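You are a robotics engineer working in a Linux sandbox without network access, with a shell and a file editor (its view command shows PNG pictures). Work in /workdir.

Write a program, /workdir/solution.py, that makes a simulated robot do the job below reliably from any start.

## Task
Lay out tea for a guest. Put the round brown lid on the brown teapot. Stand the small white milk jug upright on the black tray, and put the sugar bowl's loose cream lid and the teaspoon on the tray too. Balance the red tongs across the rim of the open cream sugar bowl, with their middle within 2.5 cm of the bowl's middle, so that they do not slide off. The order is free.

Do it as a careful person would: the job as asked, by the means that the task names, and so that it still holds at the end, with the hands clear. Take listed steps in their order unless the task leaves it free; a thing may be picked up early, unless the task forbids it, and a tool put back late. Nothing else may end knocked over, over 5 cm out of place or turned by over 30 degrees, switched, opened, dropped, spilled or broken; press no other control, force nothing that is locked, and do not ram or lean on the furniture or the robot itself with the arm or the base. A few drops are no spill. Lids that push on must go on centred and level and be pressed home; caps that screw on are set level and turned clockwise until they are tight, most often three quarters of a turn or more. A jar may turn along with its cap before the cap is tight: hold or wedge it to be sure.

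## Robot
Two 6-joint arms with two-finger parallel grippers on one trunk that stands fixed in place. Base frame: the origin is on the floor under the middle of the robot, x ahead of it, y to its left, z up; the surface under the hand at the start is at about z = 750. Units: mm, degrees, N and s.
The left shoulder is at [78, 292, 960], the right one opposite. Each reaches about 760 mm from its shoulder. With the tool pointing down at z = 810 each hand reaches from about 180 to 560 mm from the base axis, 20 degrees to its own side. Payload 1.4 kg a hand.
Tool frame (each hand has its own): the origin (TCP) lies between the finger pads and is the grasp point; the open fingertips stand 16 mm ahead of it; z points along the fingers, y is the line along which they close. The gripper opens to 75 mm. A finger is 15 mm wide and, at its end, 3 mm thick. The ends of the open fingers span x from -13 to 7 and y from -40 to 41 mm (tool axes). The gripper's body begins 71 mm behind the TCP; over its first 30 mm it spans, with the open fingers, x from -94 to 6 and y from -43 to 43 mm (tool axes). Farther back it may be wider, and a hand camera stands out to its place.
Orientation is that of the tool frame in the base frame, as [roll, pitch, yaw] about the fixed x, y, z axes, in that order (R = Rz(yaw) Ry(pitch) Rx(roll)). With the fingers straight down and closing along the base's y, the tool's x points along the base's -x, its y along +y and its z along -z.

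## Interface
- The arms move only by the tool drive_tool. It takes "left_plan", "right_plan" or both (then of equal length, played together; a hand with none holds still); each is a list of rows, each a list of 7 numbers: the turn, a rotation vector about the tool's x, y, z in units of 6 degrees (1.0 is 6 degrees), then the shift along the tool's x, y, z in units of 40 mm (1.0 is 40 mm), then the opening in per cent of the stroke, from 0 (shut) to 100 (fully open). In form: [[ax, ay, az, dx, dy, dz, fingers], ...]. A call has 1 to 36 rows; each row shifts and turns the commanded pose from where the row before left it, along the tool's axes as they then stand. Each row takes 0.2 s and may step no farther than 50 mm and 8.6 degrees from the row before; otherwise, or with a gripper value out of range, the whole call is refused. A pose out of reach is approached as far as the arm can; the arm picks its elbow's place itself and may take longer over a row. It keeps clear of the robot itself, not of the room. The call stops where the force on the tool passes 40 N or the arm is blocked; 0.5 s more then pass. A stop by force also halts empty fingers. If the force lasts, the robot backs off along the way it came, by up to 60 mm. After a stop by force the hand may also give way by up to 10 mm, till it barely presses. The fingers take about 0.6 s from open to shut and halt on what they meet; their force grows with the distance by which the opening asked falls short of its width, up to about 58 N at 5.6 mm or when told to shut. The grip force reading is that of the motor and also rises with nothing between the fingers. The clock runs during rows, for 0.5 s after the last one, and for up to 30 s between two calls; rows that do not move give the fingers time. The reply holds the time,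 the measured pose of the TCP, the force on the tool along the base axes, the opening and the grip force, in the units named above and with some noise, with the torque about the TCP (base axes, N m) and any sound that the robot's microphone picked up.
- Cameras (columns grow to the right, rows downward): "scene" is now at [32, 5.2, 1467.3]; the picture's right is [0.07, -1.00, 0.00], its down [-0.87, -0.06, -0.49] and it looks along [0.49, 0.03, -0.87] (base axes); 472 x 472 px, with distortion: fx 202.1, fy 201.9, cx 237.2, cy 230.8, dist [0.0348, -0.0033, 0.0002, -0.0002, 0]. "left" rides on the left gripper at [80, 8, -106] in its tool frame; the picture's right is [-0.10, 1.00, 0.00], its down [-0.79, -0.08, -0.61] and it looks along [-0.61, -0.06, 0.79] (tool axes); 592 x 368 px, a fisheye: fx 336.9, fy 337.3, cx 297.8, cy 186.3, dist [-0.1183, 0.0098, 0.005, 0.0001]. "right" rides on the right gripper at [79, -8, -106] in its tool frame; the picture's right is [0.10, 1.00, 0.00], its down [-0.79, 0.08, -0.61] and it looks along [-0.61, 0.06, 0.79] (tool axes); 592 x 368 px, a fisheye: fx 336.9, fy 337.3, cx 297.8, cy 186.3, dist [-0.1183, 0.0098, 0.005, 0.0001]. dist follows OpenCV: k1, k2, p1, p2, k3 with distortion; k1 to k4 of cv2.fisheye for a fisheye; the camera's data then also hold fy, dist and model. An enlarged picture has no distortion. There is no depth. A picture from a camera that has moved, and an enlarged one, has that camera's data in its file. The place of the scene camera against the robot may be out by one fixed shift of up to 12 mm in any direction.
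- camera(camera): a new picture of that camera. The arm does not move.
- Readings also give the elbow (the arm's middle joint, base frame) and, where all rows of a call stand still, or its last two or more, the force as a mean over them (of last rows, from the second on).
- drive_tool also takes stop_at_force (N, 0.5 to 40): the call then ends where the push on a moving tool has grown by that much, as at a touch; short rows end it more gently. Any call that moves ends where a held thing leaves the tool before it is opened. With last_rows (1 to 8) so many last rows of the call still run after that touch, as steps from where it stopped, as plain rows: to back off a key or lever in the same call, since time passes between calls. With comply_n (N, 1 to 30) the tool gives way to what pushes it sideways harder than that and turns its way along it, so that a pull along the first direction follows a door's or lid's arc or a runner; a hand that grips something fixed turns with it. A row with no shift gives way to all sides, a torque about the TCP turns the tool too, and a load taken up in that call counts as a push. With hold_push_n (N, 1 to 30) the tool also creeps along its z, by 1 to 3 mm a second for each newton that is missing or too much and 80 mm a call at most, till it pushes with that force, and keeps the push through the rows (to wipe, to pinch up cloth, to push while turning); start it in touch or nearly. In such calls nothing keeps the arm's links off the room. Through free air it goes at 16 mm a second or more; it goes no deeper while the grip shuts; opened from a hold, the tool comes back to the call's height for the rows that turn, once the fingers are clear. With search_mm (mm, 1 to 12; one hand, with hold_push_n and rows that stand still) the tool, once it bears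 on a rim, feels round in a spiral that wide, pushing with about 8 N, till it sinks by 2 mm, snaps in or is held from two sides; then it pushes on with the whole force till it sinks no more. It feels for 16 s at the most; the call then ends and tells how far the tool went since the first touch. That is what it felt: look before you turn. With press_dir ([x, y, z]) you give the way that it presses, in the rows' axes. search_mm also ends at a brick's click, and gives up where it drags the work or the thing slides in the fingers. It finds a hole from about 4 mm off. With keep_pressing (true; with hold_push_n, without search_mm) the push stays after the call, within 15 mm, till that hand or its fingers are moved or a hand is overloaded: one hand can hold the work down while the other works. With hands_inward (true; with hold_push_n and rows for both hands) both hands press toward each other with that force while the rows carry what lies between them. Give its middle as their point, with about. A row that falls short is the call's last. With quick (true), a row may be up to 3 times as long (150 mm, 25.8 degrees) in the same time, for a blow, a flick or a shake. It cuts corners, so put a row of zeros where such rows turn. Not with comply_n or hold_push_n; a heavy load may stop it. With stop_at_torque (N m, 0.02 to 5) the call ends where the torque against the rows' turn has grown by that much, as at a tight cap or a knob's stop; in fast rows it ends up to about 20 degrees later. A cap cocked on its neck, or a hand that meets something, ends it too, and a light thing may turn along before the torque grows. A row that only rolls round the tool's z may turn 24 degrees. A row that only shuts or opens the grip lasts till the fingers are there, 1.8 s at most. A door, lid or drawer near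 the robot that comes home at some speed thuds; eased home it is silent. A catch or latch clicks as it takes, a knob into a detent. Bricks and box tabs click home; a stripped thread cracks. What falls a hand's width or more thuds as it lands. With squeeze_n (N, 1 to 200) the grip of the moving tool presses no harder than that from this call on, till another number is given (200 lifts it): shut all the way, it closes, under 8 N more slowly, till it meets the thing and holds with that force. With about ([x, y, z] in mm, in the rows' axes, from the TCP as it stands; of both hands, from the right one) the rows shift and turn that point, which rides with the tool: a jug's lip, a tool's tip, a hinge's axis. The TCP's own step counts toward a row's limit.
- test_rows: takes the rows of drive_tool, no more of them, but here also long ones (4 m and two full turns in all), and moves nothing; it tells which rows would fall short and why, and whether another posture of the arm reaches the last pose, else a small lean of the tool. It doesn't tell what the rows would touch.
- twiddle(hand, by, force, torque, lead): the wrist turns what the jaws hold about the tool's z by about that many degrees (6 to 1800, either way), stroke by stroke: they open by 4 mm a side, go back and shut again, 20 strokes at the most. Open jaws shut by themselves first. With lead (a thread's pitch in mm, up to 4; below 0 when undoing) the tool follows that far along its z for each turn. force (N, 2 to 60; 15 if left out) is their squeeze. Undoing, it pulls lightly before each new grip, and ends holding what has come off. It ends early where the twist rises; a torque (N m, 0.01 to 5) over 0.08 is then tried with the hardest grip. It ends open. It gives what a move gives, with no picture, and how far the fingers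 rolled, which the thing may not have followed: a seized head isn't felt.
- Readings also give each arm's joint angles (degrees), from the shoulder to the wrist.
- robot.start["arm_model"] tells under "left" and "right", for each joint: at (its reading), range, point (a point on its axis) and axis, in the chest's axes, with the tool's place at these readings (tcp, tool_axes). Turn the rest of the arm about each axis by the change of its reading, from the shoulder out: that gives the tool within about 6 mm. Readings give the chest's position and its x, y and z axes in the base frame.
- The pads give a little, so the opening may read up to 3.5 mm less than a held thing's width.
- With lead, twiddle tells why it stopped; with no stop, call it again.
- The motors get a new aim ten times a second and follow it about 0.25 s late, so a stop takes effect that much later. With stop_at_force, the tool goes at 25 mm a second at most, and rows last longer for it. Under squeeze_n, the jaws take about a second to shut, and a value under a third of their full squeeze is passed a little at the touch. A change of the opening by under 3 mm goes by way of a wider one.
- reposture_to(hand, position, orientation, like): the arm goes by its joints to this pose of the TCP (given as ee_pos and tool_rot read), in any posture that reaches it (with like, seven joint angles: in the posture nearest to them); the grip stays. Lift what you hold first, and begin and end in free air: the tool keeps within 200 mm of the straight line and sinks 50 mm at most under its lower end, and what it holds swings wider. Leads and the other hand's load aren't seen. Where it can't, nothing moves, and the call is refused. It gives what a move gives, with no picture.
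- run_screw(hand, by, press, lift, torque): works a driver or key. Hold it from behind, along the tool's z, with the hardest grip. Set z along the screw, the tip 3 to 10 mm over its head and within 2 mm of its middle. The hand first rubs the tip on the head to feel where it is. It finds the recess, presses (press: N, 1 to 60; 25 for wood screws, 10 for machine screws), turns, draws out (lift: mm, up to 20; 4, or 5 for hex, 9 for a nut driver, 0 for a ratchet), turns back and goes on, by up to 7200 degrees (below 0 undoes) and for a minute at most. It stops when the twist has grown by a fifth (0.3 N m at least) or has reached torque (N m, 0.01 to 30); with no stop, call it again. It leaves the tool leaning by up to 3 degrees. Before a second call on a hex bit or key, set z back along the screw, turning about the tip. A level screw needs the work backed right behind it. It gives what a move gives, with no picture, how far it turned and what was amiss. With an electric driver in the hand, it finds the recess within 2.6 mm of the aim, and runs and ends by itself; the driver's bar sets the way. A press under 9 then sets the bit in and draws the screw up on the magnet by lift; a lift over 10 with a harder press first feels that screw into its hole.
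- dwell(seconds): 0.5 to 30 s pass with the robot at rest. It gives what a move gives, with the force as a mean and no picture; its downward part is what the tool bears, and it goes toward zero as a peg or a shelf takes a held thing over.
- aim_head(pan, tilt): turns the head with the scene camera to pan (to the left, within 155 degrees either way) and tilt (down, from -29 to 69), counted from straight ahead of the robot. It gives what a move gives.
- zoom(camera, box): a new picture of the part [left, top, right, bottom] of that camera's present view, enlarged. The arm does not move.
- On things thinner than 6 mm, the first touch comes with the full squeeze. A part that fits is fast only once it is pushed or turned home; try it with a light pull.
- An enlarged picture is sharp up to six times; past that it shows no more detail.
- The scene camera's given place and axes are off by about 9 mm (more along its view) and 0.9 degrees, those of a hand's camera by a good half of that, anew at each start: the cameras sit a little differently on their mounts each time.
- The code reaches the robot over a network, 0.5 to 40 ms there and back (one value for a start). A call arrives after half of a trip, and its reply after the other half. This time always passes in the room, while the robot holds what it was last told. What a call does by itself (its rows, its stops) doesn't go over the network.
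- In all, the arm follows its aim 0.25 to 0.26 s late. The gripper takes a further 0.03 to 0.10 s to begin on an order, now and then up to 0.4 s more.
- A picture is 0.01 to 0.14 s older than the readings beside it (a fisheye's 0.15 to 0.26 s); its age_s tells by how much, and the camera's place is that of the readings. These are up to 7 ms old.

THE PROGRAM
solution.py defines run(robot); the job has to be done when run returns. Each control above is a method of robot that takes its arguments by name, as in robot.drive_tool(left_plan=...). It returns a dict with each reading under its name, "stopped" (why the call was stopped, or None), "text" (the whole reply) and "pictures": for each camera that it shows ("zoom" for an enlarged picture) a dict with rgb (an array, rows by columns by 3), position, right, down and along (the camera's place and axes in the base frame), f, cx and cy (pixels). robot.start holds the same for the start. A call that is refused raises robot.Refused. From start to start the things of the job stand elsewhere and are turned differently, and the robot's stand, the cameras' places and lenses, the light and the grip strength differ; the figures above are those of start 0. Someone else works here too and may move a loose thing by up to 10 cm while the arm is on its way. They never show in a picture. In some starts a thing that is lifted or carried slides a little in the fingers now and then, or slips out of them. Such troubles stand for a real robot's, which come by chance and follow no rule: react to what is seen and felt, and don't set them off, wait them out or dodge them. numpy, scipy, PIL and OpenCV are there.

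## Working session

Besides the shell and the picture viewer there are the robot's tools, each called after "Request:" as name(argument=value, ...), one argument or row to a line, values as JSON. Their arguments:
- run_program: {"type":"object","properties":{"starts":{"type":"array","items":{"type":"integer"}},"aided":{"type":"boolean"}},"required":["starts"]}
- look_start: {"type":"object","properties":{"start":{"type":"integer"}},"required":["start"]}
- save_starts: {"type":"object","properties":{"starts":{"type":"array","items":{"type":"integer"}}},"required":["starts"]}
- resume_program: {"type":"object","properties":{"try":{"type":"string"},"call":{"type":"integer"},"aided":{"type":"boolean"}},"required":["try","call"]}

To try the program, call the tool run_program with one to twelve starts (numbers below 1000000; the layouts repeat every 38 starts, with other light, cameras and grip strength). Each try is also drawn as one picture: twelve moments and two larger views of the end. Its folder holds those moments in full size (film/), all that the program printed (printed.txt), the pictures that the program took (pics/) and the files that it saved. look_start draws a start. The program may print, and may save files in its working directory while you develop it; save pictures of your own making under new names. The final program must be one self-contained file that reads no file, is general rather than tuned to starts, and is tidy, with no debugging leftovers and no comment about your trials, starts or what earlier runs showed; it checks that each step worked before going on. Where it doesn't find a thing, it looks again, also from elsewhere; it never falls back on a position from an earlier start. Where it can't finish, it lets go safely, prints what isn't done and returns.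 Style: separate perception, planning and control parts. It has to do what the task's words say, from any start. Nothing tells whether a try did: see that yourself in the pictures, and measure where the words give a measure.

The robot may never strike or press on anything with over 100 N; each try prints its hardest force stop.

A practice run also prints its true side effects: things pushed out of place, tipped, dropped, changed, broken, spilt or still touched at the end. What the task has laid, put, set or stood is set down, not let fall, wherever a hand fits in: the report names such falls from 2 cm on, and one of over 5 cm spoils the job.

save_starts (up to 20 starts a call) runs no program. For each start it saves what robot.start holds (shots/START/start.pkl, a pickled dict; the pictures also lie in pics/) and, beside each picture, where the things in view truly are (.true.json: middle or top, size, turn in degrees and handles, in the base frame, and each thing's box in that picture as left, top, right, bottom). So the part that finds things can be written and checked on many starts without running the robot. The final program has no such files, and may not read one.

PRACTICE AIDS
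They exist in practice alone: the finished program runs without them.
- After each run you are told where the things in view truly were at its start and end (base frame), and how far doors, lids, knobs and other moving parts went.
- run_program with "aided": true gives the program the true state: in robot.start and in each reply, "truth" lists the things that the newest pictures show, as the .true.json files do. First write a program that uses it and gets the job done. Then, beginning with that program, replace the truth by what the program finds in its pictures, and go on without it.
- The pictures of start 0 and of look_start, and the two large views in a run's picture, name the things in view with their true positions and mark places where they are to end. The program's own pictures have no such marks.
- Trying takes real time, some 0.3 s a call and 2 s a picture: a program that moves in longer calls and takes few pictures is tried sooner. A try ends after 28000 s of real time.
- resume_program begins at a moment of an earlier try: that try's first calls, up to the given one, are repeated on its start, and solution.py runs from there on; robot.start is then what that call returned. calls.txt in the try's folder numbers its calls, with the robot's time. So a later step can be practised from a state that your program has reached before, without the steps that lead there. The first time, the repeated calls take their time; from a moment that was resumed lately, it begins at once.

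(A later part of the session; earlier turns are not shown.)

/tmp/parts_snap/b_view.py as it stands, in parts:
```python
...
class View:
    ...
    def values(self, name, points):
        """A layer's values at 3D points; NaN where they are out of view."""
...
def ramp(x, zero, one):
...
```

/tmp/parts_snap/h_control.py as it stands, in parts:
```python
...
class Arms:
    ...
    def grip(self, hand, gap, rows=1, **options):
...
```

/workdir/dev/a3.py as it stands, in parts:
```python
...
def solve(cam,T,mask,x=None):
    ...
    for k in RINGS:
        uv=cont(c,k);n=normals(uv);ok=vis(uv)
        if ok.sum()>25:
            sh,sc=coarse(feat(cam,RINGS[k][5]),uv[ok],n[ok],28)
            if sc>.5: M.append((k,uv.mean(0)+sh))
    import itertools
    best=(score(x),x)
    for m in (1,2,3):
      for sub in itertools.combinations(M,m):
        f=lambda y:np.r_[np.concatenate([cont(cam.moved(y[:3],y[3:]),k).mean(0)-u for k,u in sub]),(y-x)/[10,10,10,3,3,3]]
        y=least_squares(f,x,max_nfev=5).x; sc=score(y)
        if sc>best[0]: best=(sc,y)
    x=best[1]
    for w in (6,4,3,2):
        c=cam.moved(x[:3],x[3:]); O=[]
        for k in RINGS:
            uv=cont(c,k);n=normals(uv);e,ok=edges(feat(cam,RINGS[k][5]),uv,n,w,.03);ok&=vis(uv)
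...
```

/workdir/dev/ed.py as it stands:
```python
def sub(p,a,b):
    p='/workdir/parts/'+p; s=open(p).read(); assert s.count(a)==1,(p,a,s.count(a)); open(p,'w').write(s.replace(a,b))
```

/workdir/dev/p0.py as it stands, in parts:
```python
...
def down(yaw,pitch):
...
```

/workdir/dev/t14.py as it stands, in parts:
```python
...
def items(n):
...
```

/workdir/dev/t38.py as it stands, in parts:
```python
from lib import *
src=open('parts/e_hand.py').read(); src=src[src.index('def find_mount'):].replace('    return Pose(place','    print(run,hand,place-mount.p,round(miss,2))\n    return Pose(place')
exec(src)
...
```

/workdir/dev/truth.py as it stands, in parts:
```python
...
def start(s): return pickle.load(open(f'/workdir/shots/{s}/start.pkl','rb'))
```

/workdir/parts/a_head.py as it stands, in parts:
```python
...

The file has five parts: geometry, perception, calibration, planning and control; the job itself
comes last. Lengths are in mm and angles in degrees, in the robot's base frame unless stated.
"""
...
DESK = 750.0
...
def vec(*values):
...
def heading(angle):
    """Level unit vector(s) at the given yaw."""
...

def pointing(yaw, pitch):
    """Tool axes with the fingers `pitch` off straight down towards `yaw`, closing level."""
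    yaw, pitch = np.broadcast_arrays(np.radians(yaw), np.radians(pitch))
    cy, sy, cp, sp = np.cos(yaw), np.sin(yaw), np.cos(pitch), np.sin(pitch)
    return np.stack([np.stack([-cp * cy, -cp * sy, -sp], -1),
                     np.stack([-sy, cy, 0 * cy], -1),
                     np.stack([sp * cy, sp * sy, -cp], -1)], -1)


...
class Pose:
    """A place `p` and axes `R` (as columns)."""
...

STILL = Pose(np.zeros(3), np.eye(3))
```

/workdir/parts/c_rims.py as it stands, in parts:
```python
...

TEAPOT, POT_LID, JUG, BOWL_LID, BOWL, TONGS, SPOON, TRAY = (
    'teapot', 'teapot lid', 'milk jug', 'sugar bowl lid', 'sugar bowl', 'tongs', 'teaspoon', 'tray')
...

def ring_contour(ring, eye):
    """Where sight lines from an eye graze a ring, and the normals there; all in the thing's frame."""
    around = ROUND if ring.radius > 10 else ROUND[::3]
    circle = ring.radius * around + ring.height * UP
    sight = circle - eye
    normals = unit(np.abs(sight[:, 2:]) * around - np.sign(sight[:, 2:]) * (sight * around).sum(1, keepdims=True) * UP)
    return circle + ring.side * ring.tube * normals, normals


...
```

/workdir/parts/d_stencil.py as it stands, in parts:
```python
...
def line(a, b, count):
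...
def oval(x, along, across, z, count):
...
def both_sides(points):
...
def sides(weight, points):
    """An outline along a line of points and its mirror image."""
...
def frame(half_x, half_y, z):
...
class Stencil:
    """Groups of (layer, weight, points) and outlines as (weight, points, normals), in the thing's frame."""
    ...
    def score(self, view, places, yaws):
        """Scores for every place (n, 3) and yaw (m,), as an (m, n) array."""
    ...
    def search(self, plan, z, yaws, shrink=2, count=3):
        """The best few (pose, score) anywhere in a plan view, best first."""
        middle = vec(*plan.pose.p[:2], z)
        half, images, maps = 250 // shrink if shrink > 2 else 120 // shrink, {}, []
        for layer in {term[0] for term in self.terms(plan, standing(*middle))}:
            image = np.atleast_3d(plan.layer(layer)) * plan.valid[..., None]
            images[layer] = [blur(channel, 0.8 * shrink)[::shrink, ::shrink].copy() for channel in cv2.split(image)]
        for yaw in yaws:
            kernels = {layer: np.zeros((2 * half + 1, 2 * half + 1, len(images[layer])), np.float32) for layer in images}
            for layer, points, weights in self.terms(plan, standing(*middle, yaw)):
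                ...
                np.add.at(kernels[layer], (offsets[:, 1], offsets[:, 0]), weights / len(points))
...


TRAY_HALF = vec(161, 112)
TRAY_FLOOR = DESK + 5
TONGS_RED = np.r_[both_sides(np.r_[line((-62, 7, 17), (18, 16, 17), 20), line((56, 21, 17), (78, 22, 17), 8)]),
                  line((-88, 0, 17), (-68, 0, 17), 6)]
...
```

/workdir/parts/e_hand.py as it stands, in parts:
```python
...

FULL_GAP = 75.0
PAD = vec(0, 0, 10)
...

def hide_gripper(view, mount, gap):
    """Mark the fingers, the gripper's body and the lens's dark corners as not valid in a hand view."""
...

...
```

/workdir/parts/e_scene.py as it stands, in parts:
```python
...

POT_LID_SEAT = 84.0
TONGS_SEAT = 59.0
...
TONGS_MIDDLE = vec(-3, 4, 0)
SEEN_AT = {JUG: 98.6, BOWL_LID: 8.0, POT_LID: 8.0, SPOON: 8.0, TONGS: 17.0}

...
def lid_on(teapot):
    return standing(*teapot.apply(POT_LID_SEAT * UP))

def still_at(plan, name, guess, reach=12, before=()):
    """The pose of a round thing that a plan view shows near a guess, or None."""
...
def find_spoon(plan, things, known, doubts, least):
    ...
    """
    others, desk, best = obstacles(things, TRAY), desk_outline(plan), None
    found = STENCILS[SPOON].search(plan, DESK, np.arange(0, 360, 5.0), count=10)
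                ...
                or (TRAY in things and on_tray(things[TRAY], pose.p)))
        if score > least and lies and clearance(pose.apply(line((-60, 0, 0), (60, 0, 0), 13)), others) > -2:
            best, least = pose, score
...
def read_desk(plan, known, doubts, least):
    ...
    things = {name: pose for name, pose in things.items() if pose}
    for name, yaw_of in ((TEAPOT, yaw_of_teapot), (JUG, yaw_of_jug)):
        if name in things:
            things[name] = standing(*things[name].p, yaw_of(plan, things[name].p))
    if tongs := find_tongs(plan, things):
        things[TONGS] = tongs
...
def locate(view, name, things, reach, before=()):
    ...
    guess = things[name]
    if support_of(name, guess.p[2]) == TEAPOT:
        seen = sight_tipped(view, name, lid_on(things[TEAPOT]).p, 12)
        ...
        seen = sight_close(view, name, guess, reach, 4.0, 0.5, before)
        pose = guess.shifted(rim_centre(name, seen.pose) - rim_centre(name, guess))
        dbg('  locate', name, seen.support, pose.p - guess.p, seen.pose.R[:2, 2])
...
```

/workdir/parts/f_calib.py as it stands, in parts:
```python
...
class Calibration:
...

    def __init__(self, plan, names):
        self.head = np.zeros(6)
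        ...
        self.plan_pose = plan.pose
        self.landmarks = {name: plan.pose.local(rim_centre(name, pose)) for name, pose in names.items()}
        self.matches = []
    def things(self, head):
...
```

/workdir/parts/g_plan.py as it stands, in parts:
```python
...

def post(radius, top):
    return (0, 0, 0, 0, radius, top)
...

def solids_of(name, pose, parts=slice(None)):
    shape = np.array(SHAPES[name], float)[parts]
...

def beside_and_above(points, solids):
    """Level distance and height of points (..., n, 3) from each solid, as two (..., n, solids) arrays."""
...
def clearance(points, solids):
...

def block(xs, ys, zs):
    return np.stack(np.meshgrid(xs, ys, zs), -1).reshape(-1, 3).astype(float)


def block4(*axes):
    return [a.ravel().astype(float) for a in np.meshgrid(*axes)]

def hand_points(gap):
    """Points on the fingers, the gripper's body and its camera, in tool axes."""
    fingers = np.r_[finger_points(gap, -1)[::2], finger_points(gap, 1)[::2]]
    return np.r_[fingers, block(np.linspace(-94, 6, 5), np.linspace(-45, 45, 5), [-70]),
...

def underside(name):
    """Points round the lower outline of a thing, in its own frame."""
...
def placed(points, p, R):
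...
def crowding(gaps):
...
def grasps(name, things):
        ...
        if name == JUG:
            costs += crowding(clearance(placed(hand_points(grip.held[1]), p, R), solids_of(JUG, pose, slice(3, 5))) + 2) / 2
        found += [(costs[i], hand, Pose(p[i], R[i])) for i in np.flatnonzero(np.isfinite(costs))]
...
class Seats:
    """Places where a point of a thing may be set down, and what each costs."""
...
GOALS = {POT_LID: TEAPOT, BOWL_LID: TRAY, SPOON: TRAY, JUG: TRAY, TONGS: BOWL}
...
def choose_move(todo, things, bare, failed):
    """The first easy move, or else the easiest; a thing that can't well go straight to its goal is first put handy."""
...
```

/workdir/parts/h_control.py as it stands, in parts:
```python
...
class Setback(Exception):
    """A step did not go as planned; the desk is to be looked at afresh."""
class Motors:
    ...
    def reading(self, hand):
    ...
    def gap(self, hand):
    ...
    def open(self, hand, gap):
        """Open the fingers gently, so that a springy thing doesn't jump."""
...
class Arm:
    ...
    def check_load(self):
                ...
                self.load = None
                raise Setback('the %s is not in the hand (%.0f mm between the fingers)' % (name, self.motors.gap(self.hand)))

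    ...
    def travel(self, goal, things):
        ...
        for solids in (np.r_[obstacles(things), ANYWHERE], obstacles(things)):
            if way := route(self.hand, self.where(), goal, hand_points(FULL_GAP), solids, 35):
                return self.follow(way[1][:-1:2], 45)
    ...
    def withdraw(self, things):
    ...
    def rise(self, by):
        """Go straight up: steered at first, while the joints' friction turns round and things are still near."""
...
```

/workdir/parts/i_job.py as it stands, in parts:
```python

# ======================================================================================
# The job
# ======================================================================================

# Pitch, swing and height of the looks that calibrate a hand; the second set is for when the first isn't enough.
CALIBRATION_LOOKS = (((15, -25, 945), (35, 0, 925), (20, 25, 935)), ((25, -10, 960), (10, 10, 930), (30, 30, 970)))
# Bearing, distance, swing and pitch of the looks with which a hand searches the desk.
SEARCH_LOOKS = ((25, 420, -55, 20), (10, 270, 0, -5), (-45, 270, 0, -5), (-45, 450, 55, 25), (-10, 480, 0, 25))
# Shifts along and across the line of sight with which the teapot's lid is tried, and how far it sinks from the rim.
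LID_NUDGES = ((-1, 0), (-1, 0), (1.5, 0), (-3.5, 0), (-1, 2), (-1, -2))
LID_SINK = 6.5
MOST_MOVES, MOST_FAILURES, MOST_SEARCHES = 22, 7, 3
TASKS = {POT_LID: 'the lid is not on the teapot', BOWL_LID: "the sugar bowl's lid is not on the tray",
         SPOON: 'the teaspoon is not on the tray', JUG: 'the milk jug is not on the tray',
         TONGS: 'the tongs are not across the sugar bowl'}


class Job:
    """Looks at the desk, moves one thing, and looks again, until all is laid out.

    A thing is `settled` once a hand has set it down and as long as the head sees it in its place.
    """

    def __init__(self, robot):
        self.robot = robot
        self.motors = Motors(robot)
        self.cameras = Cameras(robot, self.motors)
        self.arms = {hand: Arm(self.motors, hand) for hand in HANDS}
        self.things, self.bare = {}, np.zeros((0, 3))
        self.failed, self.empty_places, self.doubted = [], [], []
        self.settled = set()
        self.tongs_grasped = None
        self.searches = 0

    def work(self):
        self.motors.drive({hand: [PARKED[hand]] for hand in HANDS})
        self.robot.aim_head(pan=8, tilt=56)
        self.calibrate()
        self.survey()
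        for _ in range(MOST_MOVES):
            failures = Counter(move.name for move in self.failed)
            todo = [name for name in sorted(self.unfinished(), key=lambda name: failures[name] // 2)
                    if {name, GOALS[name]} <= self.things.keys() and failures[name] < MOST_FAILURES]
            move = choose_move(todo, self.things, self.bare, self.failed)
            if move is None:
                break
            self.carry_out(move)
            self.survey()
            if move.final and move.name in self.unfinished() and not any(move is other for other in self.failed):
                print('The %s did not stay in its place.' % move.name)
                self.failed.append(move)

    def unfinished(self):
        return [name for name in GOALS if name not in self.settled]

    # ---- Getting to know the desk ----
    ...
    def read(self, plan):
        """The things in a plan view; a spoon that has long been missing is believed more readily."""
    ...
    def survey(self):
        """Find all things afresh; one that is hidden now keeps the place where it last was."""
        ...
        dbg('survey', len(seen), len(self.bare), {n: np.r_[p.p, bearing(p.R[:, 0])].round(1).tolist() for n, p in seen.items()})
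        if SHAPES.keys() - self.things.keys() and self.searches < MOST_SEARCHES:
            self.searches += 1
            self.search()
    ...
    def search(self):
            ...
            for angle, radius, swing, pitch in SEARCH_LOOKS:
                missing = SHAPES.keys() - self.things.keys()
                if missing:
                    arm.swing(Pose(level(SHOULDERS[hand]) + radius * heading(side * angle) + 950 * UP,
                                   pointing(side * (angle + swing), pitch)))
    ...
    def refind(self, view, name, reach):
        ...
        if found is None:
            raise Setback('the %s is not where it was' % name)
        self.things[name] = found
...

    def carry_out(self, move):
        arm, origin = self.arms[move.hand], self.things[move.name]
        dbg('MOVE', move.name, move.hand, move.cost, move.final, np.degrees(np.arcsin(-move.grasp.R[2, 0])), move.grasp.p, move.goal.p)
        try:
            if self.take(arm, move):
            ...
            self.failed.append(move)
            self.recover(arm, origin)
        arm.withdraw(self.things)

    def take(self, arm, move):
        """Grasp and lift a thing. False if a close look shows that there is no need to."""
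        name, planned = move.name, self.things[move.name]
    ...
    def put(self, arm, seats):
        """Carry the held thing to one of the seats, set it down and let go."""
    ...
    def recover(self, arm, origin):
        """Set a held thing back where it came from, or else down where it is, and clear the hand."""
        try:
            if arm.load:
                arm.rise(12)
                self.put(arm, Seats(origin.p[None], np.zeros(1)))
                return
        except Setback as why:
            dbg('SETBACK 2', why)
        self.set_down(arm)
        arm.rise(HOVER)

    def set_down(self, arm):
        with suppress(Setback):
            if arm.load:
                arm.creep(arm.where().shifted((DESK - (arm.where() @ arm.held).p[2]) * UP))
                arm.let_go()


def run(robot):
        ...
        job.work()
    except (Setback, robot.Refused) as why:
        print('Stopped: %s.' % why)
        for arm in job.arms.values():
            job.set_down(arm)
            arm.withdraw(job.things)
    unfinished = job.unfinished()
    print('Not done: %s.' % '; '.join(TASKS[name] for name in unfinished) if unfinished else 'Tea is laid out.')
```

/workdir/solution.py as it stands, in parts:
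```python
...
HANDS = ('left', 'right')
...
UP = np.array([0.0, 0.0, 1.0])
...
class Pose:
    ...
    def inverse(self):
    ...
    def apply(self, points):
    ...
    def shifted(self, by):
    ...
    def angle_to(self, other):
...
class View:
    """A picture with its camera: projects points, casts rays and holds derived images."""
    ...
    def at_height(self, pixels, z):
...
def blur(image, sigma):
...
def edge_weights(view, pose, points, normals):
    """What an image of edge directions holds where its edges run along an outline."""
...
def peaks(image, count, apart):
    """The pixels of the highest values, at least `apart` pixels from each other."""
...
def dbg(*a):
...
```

```bash
cd /workdir && cp -r parts parts_bak_0 && python3 - <<'EOF'
import sys,re; sys.path.insert(0,'dev')
from ed import sub
def cut(p,start,end):
    """cut text from `start` up to (not including) `end`"""
    f='/workdir/parts/'+p; s=open(f).read(); assert s.count(start)==1,(p,start,s.count(start)); i=s.index(start); j=s.index(end,i+len(start)) if end else len(s)
    open(f,'w').write(s[:i]+s[j:]); return s[i:j]
def fn(p,name):
    f='/workdir/parts/'+p; s=open(f).read(); m=re.search(r'(?ms)^def %s\(.*?\n\n\n'%name,s); open(f,'w').write(s[:m.start()]+s[m.end():]); return m.group(0)
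unit=fn('c_rims.py','unit'); ramp=fn('b_view.py','ramp'); line=fn('d_stencil.py','line'); block=fn('g_plan.py','block'); block4=fn('g_plan.py','block4')
standing=fn('c_rims.py','standing'); rimc=fn('c_rims.py','rim_centre'); ontray=fn('e_scene.py','on_tray'); lidon=fn('e_scene.py','lid_on')
sol=''.join(fn('g_plan.py',n) for n in ('solids_of','obstacles','beside_and_above','clearance'))
supp=fn('g_plan.py','support_of'); under=fn('g_plan.py','underside'); handp=fn('g_plan.py','hand_points'); fing=fn('e_hand.py','finger_points')
cut('c_rims.py','TEAPOT, POT_LID, JUG,','def ring_contour')
cut('g_plan.py','def post(','HOVER = ')
cut('d_stencil.py','TRAY_HALF = ','TONGS_RED')
cut('e_scene.py','POT_LID_SEAT = ','SEEN_AT = ')
sub('e_scene.py','SEEN_AT = {','# The height at which each thing that may stand on the tray shows best.\nSEEN_AT = {')
cut('e_hand.py','FULL_GAP = ','def hide_gripper')
sub('a_head.py','def pointing(yaw, pitch):',unit+ramp.replace('one):\n','one):\n    """0 at `zero`, 1 at `one`, straight between them and flat beyond."""\n')+line+
 'def combinations(*axes):\n    """Every combination of values, as one flat array for each axis."""\n    return [a.ravel().astype(float) for a in np.meshgrid(*axes)]\n\n\n'+
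 'def block(xs, ys, zs):\n    """The points of a grid."""\n    return np.stack(combinations(xs, ys, zs), -1)\n\n\ndef pointing(yaw, pitch):')
sub('a_head.py','STILL = Pose(np.zeros(3), np.eye(3))\n','STILL = Pose(np.zeros(3), np.eye(3))\nROUND = heading(np.arange(0.0, 360.0, 5.0))\n\n\n'+standing.rstrip('\n')+'\n')
s=open('parts/g_plan.py').read().replace('block4(','combinations('); open('parts/g_plan.py','w').write(s)
sub('a_head.py','''The file has five parts: geometry, perception, calibration, planning and control; the job itself
comes last. Lengths are in mm and angles in degrees, in the robot's base frame unless stated.''',
'''The head camera finds the things on the desk, and the hand cameras guide each grasp and each setting down.
The parts of this file are geometry, models, perception, calibration, planning, control and the job itself.
Lengths are in mm and angles in degrees, in the robot's base frame unless stated.''')
open('parts/a_models.py','w').write('''

# ======================================================================================
# Models of the things and of the gripper
# ======================================================================================

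TEAPOT, POT_LID, JUG, BOWL_LID, BOWL, TONGS, SPOON, TRAY = (
    'teapot', 'teapot lid', 'milk jug', 'sugar bowl lid', 'sugar bowl', 'tongs', 'teaspoon', 'tray')
LIDS = (POT_LID, BOWL_LID)
TRAY_HALF = vec(161, 112)
TRAY_FLOOR = DESK + 5
TONGS_MIDDLE = vec(-3, 4, 0)
# How high the teapot bears its lid, and the sugar bowl the tongs.
POT_LID_SEAT, TONGS_SEAT = 84.0, 59.0


@dataclass(frozen=True)
class Ring:
    """The outer (side 1) or inner (side -1) outline of a ring-shaped bead; `layer` is higher inside it."""
    radius: float
    tube: float
    height: float
    side: int = 1
    layer: str = 'light'


RIMS = {
    POT_LID: (Ring(33.9, 2.5, 7.8, 1, 'red'),),
    BOWL_LID: (Ring(36.8, 2.3, 7.9),),
    TEAPOT: (Ring(33.7, 1.4, 89.3, -1, 'dark'),),
    BOWL: (Ring(37.2, 1.7, 63.3, -1, 'dark'), Ring(37.0, 1.7, 63.3)),
    JUG: (Ring(29.8, 1.4, 98.6, -1, 'dark'), Ring(29.3, 1.4, 98.6)),
}
# The lids' knobs, the teapot lid's skirt and the jug's foot.
BEADS = {
    POT_LID: (Ring(3.3, 6.0, 34.0), Ring(29.6, 1.0, 0.3)),
    BOWL_LID: (Ring(3.8, 5.7, 30.3),),
    JUG: (Ring(28.0, 3.0, 3.0),),
}
# Heights and radii of each round thing's flank.
FLANKS = {
    POT_LID: ((10.5, 13, 16, 18.5, 20), (34.6, 29.7, 23.4, 15, 7)),
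    BOWL_LID: ((10, 12, 14, 16, 17), (38, 32, 24, 15, 7)),
    TEAPOT: ((5, 15, 27, 39, 51, 63, 73, 81, 85), (41.9, 48.3, 55.1, 58.3, 58.3, 55.4, 52, 47.3, 42.5)),
    BOWL: ((8, 18, 28, 38, 48, 59), (35, 41.2, 44.4, 43.9, 41.4, 39.3)),
    JUG: ((8, 20, 32, 44, 56, 68, 80, 94), (31.5, 35, 37.5, 36.8, 34.2, 31.3, 29.6, 30)),
}


'''+rimc+lidon+ontray+supp+'''# ---- Room taken up by the things ----

def post(radius, top):
    return (0, 0, 0, 0, radius, top)


# Each thing as upright solids: the ends (x, y) of a stroke, its radius and its top, in the thing's frame.
SHAPES = {
    TEAPOT: [post(59, 68), post(53, 81), post(47, 89), post(37, 94), (55, 0, 98, 0, 8, 89), (-55, 0, -101, 0, 11, 95)],
    POT_LID: [post(36.5, 12), post(26, 19), post(10, 40)],
    BOWL_LID: [post(39.5, 12), post(26, 16), post(10, 36)],
    JUG: [post(37.5, 55), post(33, 72), post(31, 100), (36, 0, 71, 0, 7, 89), (-28, 0, -33, 0, 7, 100)],
    BOWL: [post(44.5, 50), post(40, 65)],
    TONGS: [(-86, 0, 77, 22, 8, 30), (-86, 0, 77, -22, 8, 30)],
    SPOON: [(-66, 0, 25, 0, 5, 13), (38, 0, 56, 0, 14, 14)],
    TRAY: [(-158, y, 158, y, 3, 22) for y in (-109, 109)] + [(x, -109, x, 109, 3, 22) for x in (-158, 158)],
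}
JUG_HANDLE_AND_SPOUT = slice(3, 5)
ROBOT_BASE = np.array([(65, -460, 65, 460, 100, 905)], float)
# All the room in which a loose thing might stand.
ANYWHERE = np.array([(400, 0, 400, 0, 900, DESK + 85)])


'''+sol+under+'''# ---- The gripper, in tool axes ----

FULL_GAP = 75.0
PAD = vec(0, 0, 10)
FINGER_APEXES = np.array([(5.7, -39.3, 16.0), (5.7, 39.3, 16.0)])
# Sections of a finger: z, least and greatest x, and thickness.
FINGER = vec((16, -6, 6.5, 3), (0, -21, 6.5, 7.5), (-20, -40, 6.5, 13), (-40, -68, 6.5, 19), (-62, -94, 7, 26))


'''+fing+handp.rstrip('\n')+'\n')
sub('g_plan.py','slice(3, 5)','JUG_HANDLE_AND_SPOUT')
sub('f_calib.py','def __init__(self, plan, names):','def __init__(self, plan, things):')
sub('f_calib.py','in names.items()}','in things.items()}')
sub('i_job.py','''        try:
            if arm.load:
                arm.rise(12)
                self.put(arm, Seats(origin.p[None], np.zeros(1)))
                return
        except Setback as why:
            dbg('SETBACK 2', why)
''','''        with suppress(Setback):
            if arm.load:
                arm.rise(12)
                self.put(arm, Seats(origin.p[None], np.zeros(1)))
                return
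''')
sub('i_job.py',"raise Setback('the %s is not where it was' % name)","raise Setback('the hand camera does not find the %s' % name)")
sub('i_job.py',"did not stay in its place.","did not stay in place.")
sub('h_control.py',"""raise Setback('the %s is not in the hand (%.0f mm between the fingers)' % (name, self.motors.gap(self.hand)))""","""raise Setback('the fingers do not hold the %s' % name)""")
sub('i_job.py','''            failures = Counter(move.name for move in self.failed)
            todo = [name for name in sorted(self.unfinished(), key=lambda name: failures[name] // 2)
                    if {name, GOALS[name]} <= self.things.keys() and failures[name] < MOST_FAILURES]
            move = choose_move(todo, self.things, self.bare, self.failed)
            if move is None:
                break
            self.carry_out(move)
            self.survey()
            if move.final and move.name in self.unfinished() and not any(move is other for other in self.failed):
                print('The %s did not stay in place.' % move.name)
                self.failed.append(move)

    def unfinished(self):
        return [name for name in GOALS if name not in self.settled]
''','''            move = choose_move(self.next_up(), self.things, self.bare, self.failed)
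            if move is None and not self.may_search():
                break
            went_well = move is not None and self.carry_out(move)
            self.survey()
            if went_well and move.final and move.name not in self.settled:
                print('The %s did not stay in place.' % move.name)
                self.failed.append(move)

    def unfinished(self):
        return [name for name in GOALS if name not in self.settled]

    def next_up(self):
        """The unfinished things that can be tried now; those that keep failing come last."""
        failures = Counter(move.name for move in self.failed)
        return [name for name in sorted(self.unfinished(), key=lambda name: failures[name] // 2)
                if {name, GOALS[name]} <= self.things.keys() and failures[name] < MOST_FAILURES]

    def missing(self):
        return SHAPES.keys() - self.things.keys()

    def may_search(self):
        return bool(self.missing()) and self.searches < MOST_SEARCHES
''')
sub('i_job.py','''        if SHAPES.keys() - self.things.keys() and self.searches < MOST_SEARCHES:
''','''        if self.may_search():
''')
sub('i_job.py','''                missing = SHAPES.keys() - self.things.keys()
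                if missing:
''','''                if missing := self.missing():
''')
sub('i_job.py','''    def carry_out(self, move):
        arm, origin = self.arms[move.hand], self.things[move.name]
''','''    def carry_out(self, move):
        """Make a move and take the hand out of the way. False if there was a setback."""
        arm, origin, went_well = self.arms[move.hand], self.things[move.name], True
''')
sub('i_job.py','''            self.recover(arm, origin)
        arm.withdraw(self.things)
''','''            self.recover(arm, origin)
            went_well = False
        arm.withdraw(self.things)
        return went_well
''')
sub('i_job.py','''    except (Setback, robot.Refused) as why:
        print('Stopped: %s.' % why)
        for arm in job.arms.values():
            job.set_down(arm)
            arm.withdraw(job.things)
''','''    except Exception as why:  # Whatever the reason, nothing may be left in a hand.
        print('Stopped: %s.' % why)
        for arm in job.arms.values():
            with suppress(robot.Refused):
                job.set_down(arm)
                arm.withdraw(job.things)
''')
EOF
cat > release.sh <<'EOF'
#!/bin/bash
cd /workdir
cat parts/[a-y]_*.py | grep -v '^ *dbg(' > solution.py
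python3 -m py_compile solution.py
EOF
chmod +x release.sh; ./release.sh; python3 -c "import solution"; awk 'length>120{print FILENAME":"FNR": "$0}' parts/*.py | grep -v 'dbg('
```

```text
parts/a_models.py:97:     return np.concatenate([ROBOT_BASE] + [solids_of(name, pose) for name, pose in things.items() if name not in left_out])
parts/d_stencil.py:32:         return ([(layer, pose.apply(points), np.full((len(points), 1), weight)) for layer, weight, points in self.groups]
parts/d_stencil.py:63:             kernels = {layer: np.zeros((2 * half + 1, 2 * half + 1, len(images[layer])), np.float32) for layer in images}
parts/d_stencil.py:85:                                             line((0, 0, 17), (80, 0, 17), 10), line((-102, -4, 17), (-102, 4, 17), 3)]))),
parts/d_stencil.py:91: POT_HANDLE = np.array([(64, 0, 82), (78, 0, 83), (91, 0, 77), (99, 0, 64), (99, 0, 50), (90, 0, 37), (76, 0, 29)], float)
parts/d_stencil.py:93: JUG_HANDLE = np.array([(38, 0, 84), (48, 0, 86), (58, 0, 83), (67, 0, 74), (71, 0, 62), (68, 0, 50), (58, 0, 39)], float)
parts/d_stencil.py:108:                       (sides(0.6, line((-37, 2, 99), (-27, 14, 99), 7)), sides(-0.6, line((-29.5, 1, 99), (-29, 6, 99), 3))))
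parts/e_scene.py:25:     blobs = [standing(*plan.at_height(pixel, DESK + 55)[0, :2]) for pixel in peaks(blur(plan.layer('brown'), 25), 2, 90)]
parts/e_scene.py:27:         pose = still_at(plan, POT_LID, lid_on(guess), 20) or still_at(plan, TEAPOT, guess, 20, [(POT_LID, lid_on(guess))])
parts/e_scene.py:35:     plain = plan.valid & (plan.layer('light') > -0.45) & (np.abs(plan.layer('red')) < 0.12) & (np.abs(plan.layer('blue')) < 0.2)
parts/e_scene.py:36:     patches = cv2.findContours(cv2.erode(plain.astype(np.uint8), np.ones((7, 7))), cv2.RETR_EXTERNAL, cv2.CHAIN_APPROX_SIMPLE)[0]
parts/e_scene.py:110:     odd = sum(np.abs(plan.values(layer, patch)) > limit for layer, limit in (('light', 0.6), ('red', 0.12), ('blue', 0.2)))
parts/g_plan.py:81:             costs += crowding(clearance(placed(hand_points(grip.held[1]), p, R), solids_of(JUG, pose, JUG_HANDLE_AND_SPOUT)) + 2) / 2
parts/h_control.py:12:     """Turns paths into drive rows and keeps track of what each hand was last told. Poses are as the motors read them."""
parts/h_control.py:37:             count = int(np.ceil(max(np.linalg.norm(goal.p - now.p) / step, now.angle_to(goal) / min(7.5, step / 3), 1e-6)))
parts/h_control.py:80:     """One arm, moved in true coordinates. While it holds a thing, `load` is its name and `held` its pose in tool axes."""
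parts/h_control.py:157:         """Lower the hand, steering it over a pose, till it bears lightly on something. Returns its height over the pose.
parts/h_control.py:207:         self.mounts = {hand: motors.reading(hand).inverse() @ View(robot.start['pictures'][hand]).pose for hand in HANDS}
parts/i_job.py:93:             hands = [hand for hand in HANDS if agreed[hand] < 5 or calibration.arms[hand].mount is self.cameras.mounts[hand]]
parts/i_job.py:250:             before += [(other, self.things[other]) for other in (JUG, BOWL_LID) if other != name and other in self.things]
parts/i_job.py:272:             on_rim = (goal @ arm.held.inverse()).shifted(along * np.cross(sideways, UP) + across * sideways + LID_SINK * UP)
```

```bash
cd /workdir && python3 - <<'EOF'
import sys,re; sys.path.insert(0,'dev')
from ed import sub
def cut(p,start,end,new=''):
    f='/workdir/parts/'+p; s=open(f).read(); assert s.count(start)==1,(p,start,s.count(start)); i=s.index(start); j=s.index(end,i+len(start)) if end else len(s)
    open(f,'w').write(s[:i]+new+s[j:]); return s[i:j]
sub('a_models.py','''    return np.concatenate([ROBOT_BASE] + [solids_of(name, pose) for name, pose in things.items() if name not in left_out])
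''','''    solids = [solids_of(name, pose) for name, pose in things.items() if name not in left_out]
    return np.concatenate([ROBOT_BASE] + solids)
''')
sub('d_stencil.py','''        return ([(layer, pose.apply(points), np.full((len(points), 1), weight)) for layer, weight, points in self.groups]
                + [('bold edges', pose.apply(points), weight * edge_weights(view, pose, points, normals))
                   for weight, points, normals in self.outlines])
''','''        areas = [(layer, pose.apply(points), np.full((len(points), 1), weight))
                 for layer, weight, points in self.groups]
        edges = [('bold edges', pose.apply(points), weight * edge_weights(view, pose, points, normals))
                 for weight, points, normals in self.outlines]
        return areas + edges
''')
sub('d_stencil.py','''            kernels = {layer: np.zeros((2 * half + 1, 2 * half + 1, len(images[layer])), np.float32) for layer in images}
''','''            kernels = {layer: np.zeros((size, size, len(images[layer])), np.float32) for layer in images}
''')
sub('d_stencil.py','''        middle = vec(*plan.pose.p[:2], z)
        half, images, maps = 250 // shrink if shrink > 2 else 120 // shrink, {}, []
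''','''        middle, half = vec(*plan.pose.p[:2], z), (250 if shrink > 2 else 120) // shrink
        size, images, maps = 2 * half + 1, {}, []
''')
cut('d_stencil.py','TONGS_RED = ',None,'''# The tongs' red hinge end and tips, and the ground round them and between their arms.
TONGS_RED = np.r_[both_sides(np.r_[line((-62, 7, 17), (18, 16, 17), 20), line((56, 21, 17), (78, 22, 17), 8)]),
                  line((-88, 0, 17), (-68, 0, 17), 6)]
TONGS_GROUND = np.r_[both_sides(np.r_[line((-62, 19, 17), (18, 28, 17), 10), line((30, 18, 17), (42, 19, 17), 4),
                                      line((92, 16, 17), (92, 28, 17), 3)]),
                     line((0, 0, 17), (80, 0, 17), 10), line((-102, -4, 17), (-102, 4, 17), 3)]
SPOON_HANDLE = np.r_[line((-66, 4.8, 3), (-40, 4, 5), 7), line((-36, 3.9, 5), (18, 2.2, 10), 12)]
SPOON_BOWL = oval(46, 23, 14, 11, 28)[1:13]
STENCILS = {
    TONGS: Stencil((('scarlet', 1.0, TONGS_RED), ('scarlet', -0.5, TONGS_GROUND))),
    SPOON: Stencil((('glint', 0.2, oval(46, 5, 3, 5, 6)), ('scarlet', -1.5, oval(46, 12, 7, 5, 12))),
                   (sides(0.5, SPOON_HANDLE), sides(0.5, SPOON_BOWL), sides(-0.2, line((-96, 4, 2), (-78, 4, 2), 5)))),
    TRAY: Stencil((('black', 0.5, frame(*TRAY_HALF - 4, 14)), ('black', 0.5, frame(*TRAY_HALF - 14, 10)),
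                   ('black', -0.4, frame(*TRAY_HALF + 5, 14)), ('black', -0.3, frame(*TRAY_HALF + 16, 10)))),
}

# Handles and spouts tell which way the teapot and the jug are turned.
POT_HANDLE = vec((64, 0, 82), (78, 0, 83), (91, 0, 77), (99, 0, 64), (99, 0, 50), (90, 0, 37), (76, 0, 29))
POT_SPOUT = line((-66, 0, 44), (-103, 0, 89), 7)
JUG_HANDLE = vec((38, 0, 84), (48, 0, 86), (58, 0, 83), (67, 0, 74), (71, 0, 62), (68, 0, 50), (58, 0, 39))
JUG_SPOUT = both_sides(line((-37.5, 1, 98.5), (-32, 8.5, 98.5), 5))
YAW_STENCILS = {
    TEAPOT: Stencil((('brown', 1.0, POT_HANDLE), ('brown', 1.0, POT_SPOUT),
                     ('brown', -0.4, both_sides(np.r_[POT_HANDLE[2:5], POT_SPOUT[3:]] + [0, 20, 0])))),
    JUG: Stencil((('china', 0.2, JUG_HANDLE), ('china', -0.15, both_sides(JUG_HANDLE + [0, 13, 0])),
                  ('light', 1.0, JUG_SPOUT), ('light', -1.0, line((-29, -5, 98.5), (-29, 5, 98.5), 5))),
                 (sides(0.6, line((-37, 2, 99), (-27, 14, 99), 7)),
                  sides(-0.6, line((-29.5, 1, 99), (-29, 6, 99), 3)))),
}


def find_yaw(plan, name, place):
    yaws = np.arange(0.0, 360.0, 3.0)
    return yaws[YAW_STENCILS[name].score(plan, place[None], yaws).argmax()]
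''')
sub('e_scene.py','''    for name, yaw_of in ((TEAPOT, yaw_of_teapot), (JUG, yaw_of_jug)):
        if name in things:
            things[name] = standing(*things[name].p, yaw_of(plan, things[name].p))
''','''    for name in YAW_STENCILS.keys() & things.keys():
        things[name] = standing(*things[name].p, find_yaw(plan, name, things[name].p))
''')
sub('e_scene.py','''    blobs = [standing(*plan.at_height(pixel, DESK + 55)[0, :2]) for pixel in peaks(blur(plan.layer('brown'), 25), 2, 90)]
    for guess in [known] * bool(known) + blobs:
        pose = still_at(plan, POT_LID, lid_on(guess), 20) or still_at(plan, TEAPOT, guess, 20, [(POT_LID, lid_on(guess))])
''','''    blobs = peaks(blur(plan.layer('brown'), 25), 2, 90)
    guesses = [standing(*plan.at_height(pixel, DESK + 55)[0, :2]) for pixel in blobs]
    for guess in filter(None, [known] + guesses):
        lid = lid_on(guess)
        pose = still_at(plan, POT_LID, lid, 20) or still_at(plan, TEAPOT, guess, 20, [(POT_LID, lid)])
''')
sub('e_scene.py','''    plain = plan.valid & (plan.layer('light') > -0.45) & (np.abs(plan.layer('red')) < 0.12) & (np.abs(plan.layer('blue')) < 0.2)
    patches = cv2.findContours(cv2.erode(plain.astype(np.uint8), np.ones((7, 7))), cv2.RETR_EXTERNAL, cv2.CHAIN_APPROX_SIMPLE)[0]
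''','''    grey = (np.abs(plan.layer('red')) < 0.12) & (np.abs(plan.layer('blue')) < 0.2)
    plain = cv2.erode((plan.valid & grey & (plan.layer('light') > -0.45)).astype(np.uint8), np.ones((7, 7)))
    patches = cv2.findContours(plain, cv2.RETR_EXTERNAL, cv2.CHAIN_APPROX_SIMPLE)[0]
''')
sub('e_scene.py','''    odd = sum(np.abs(plan.values(layer, patch)) > limit for layer, limit in (('light', 0.6), ('red', 0.12), ('blue', 0.2)))
''','''    limits = {'light': 0.6, 'red': 0.12, 'blue': 0.2}
    odd = sum(np.abs(plan.values(layer, patch)) > limit for layer, limit in limits.items())
''')
sub('g_plan.py','''            costs += crowding(clearance(placed(hand_points(grip.held[1]), p, R), solids_of(JUG, pose, JUG_HANDLE_AND_SPOUT)) + 2) / 2
''','''            gaps = clearance(placed(hand_points(grip.held[1]), p, R), solids_of(JUG, pose, JUG_HANDLE_AND_SPOUT))
            costs += crowding(gaps + 2) / 2
''')
sub('h_control.py','''    """Turns paths into drive rows and keeps track of what each hand was last told. Poses are as the motors read them."""''',
'''    """Turns paths into drive rows and keeps track of what each hand was last told; poses are motor readings."""''')
sub('h_control.py','''            count = int(np.ceil(max(np.linalg.norm(goal.p - now.p) / step, now.angle_to(goal) / min(7.5, step / 3), 1e-6)))
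            for left in range(count, 0, -1):
''','''            count = max(np.linalg.norm(goal.p - now.p) / step, now.angle_to(goal) / min(7.5, step / 3), 1)
            for left in range(int(np.ceil(count)), 0, -1):
''')
sub('h_control.py','''    """One arm, moved in true coordinates. While it holds a thing, `load` is its name and `held` its pose in tool axes."""''',
'''    """One arm, moved in true coordinates. `load` names the thing it holds, and `held` is its pose in tool axes."""''')
sub('h_control.py','''        """Lower the hand, steering it over a pose, till it bears lightly on something. Returns its height over the pose.
''','''        """Lower the hand, steered over a pose, till it bears lightly on something. Returns its height over the pose.
''')
sub('h_control.py','''        self.mounts = {hand: motors.reading(hand).inverse() @ View(robot.start['pictures'][hand]).pose for hand in HANDS}
''','''        self.mounts = {hand: motors.reading(hand).inverse() @ View(robot.start['pictures'][hand]).pose
                       for hand in HANDS}
''')
sub('i_job.py','''            hands = [hand for hand in HANDS if agreed[hand] < 5 or calibration.arms[hand].mount is self.cameras.mounts[hand]]
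''','''            hands = [hand for hand in HANDS
                     if agreed[hand] < 5 or calibration.arms[hand].mount is self.cameras.mounts[hand]]
''')
sub('i_job.py','''            before += [(other, self.things[other]) for other in (JUG, BOWL_LID) if other != name and other in self.things]
''','''            before += [(other, self.things[other]) for other in ({JUG, BOWL_LID} - {name}) & self.things.keys()]
''')
sub('i_job.py','''            on_rim = (goal @ arm.held.inverse()).shifted(along * np.cross(sideways, UP) + across * sideways + LID_SINK * UP)
''','''            shift = along * np.cross(sideways, UP) + across * sideways
            on_rim = (goal @ arm.held.inverse()).shifted(shift + LID_SINK * UP)
''')
EOF
./release.sh; python3 -c "import solution"; awk 'length>120{print FILENAME":"FNR": "$0}' parts/*.py | grep -v 'dbg('; ./build.sh; python3 - <<'EOF'
import ast,collections
src=open('/workdir/solution.py').read().split('import pickle, time')[0]
t=ast.parse(src); names=collections.Counter(n.id for n in ast.walk(t) if isinstance(n,ast.Name) and isinstance(n.ctx,ast.Load)); names.update(n.attr for n in ast.walk(t) if isinstance(n,ast.Attribute) and isinstance(n.ctx,ast.Load))
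defs=[n.name for n in ast.walk(t) if isinstance(n,(ast.FunctionDef,ast.ClassDef))]+[n.id for n in ast.walk(t) if isinstance(n,ast.Name) and isinstance(n.ctx,ast.Store)]+[a.asname or a.name for n in ast.walk(t) if isinstance(n,(ast.Import,ast.ImportFrom)) for a in n.names]
print({d for d in defs if not names[d]})
import builtins
args={a.arg for n in ast.walk(t) if isinstance(n,ast.arguments) for a in n.args+n.kwonlyargs+[x for x in (n.vararg,n.kwarg) if x]}
print({n.id for n in ast.walk(t) if isinstance(n,ast.Name) and isinstance(n.ctx,ast.Load)}-set(defs)-args-set(dir(builtins)))
EOF
```

```text
{'_', '__matmul__', '__init__'}
{'why', 'dbg'}
```

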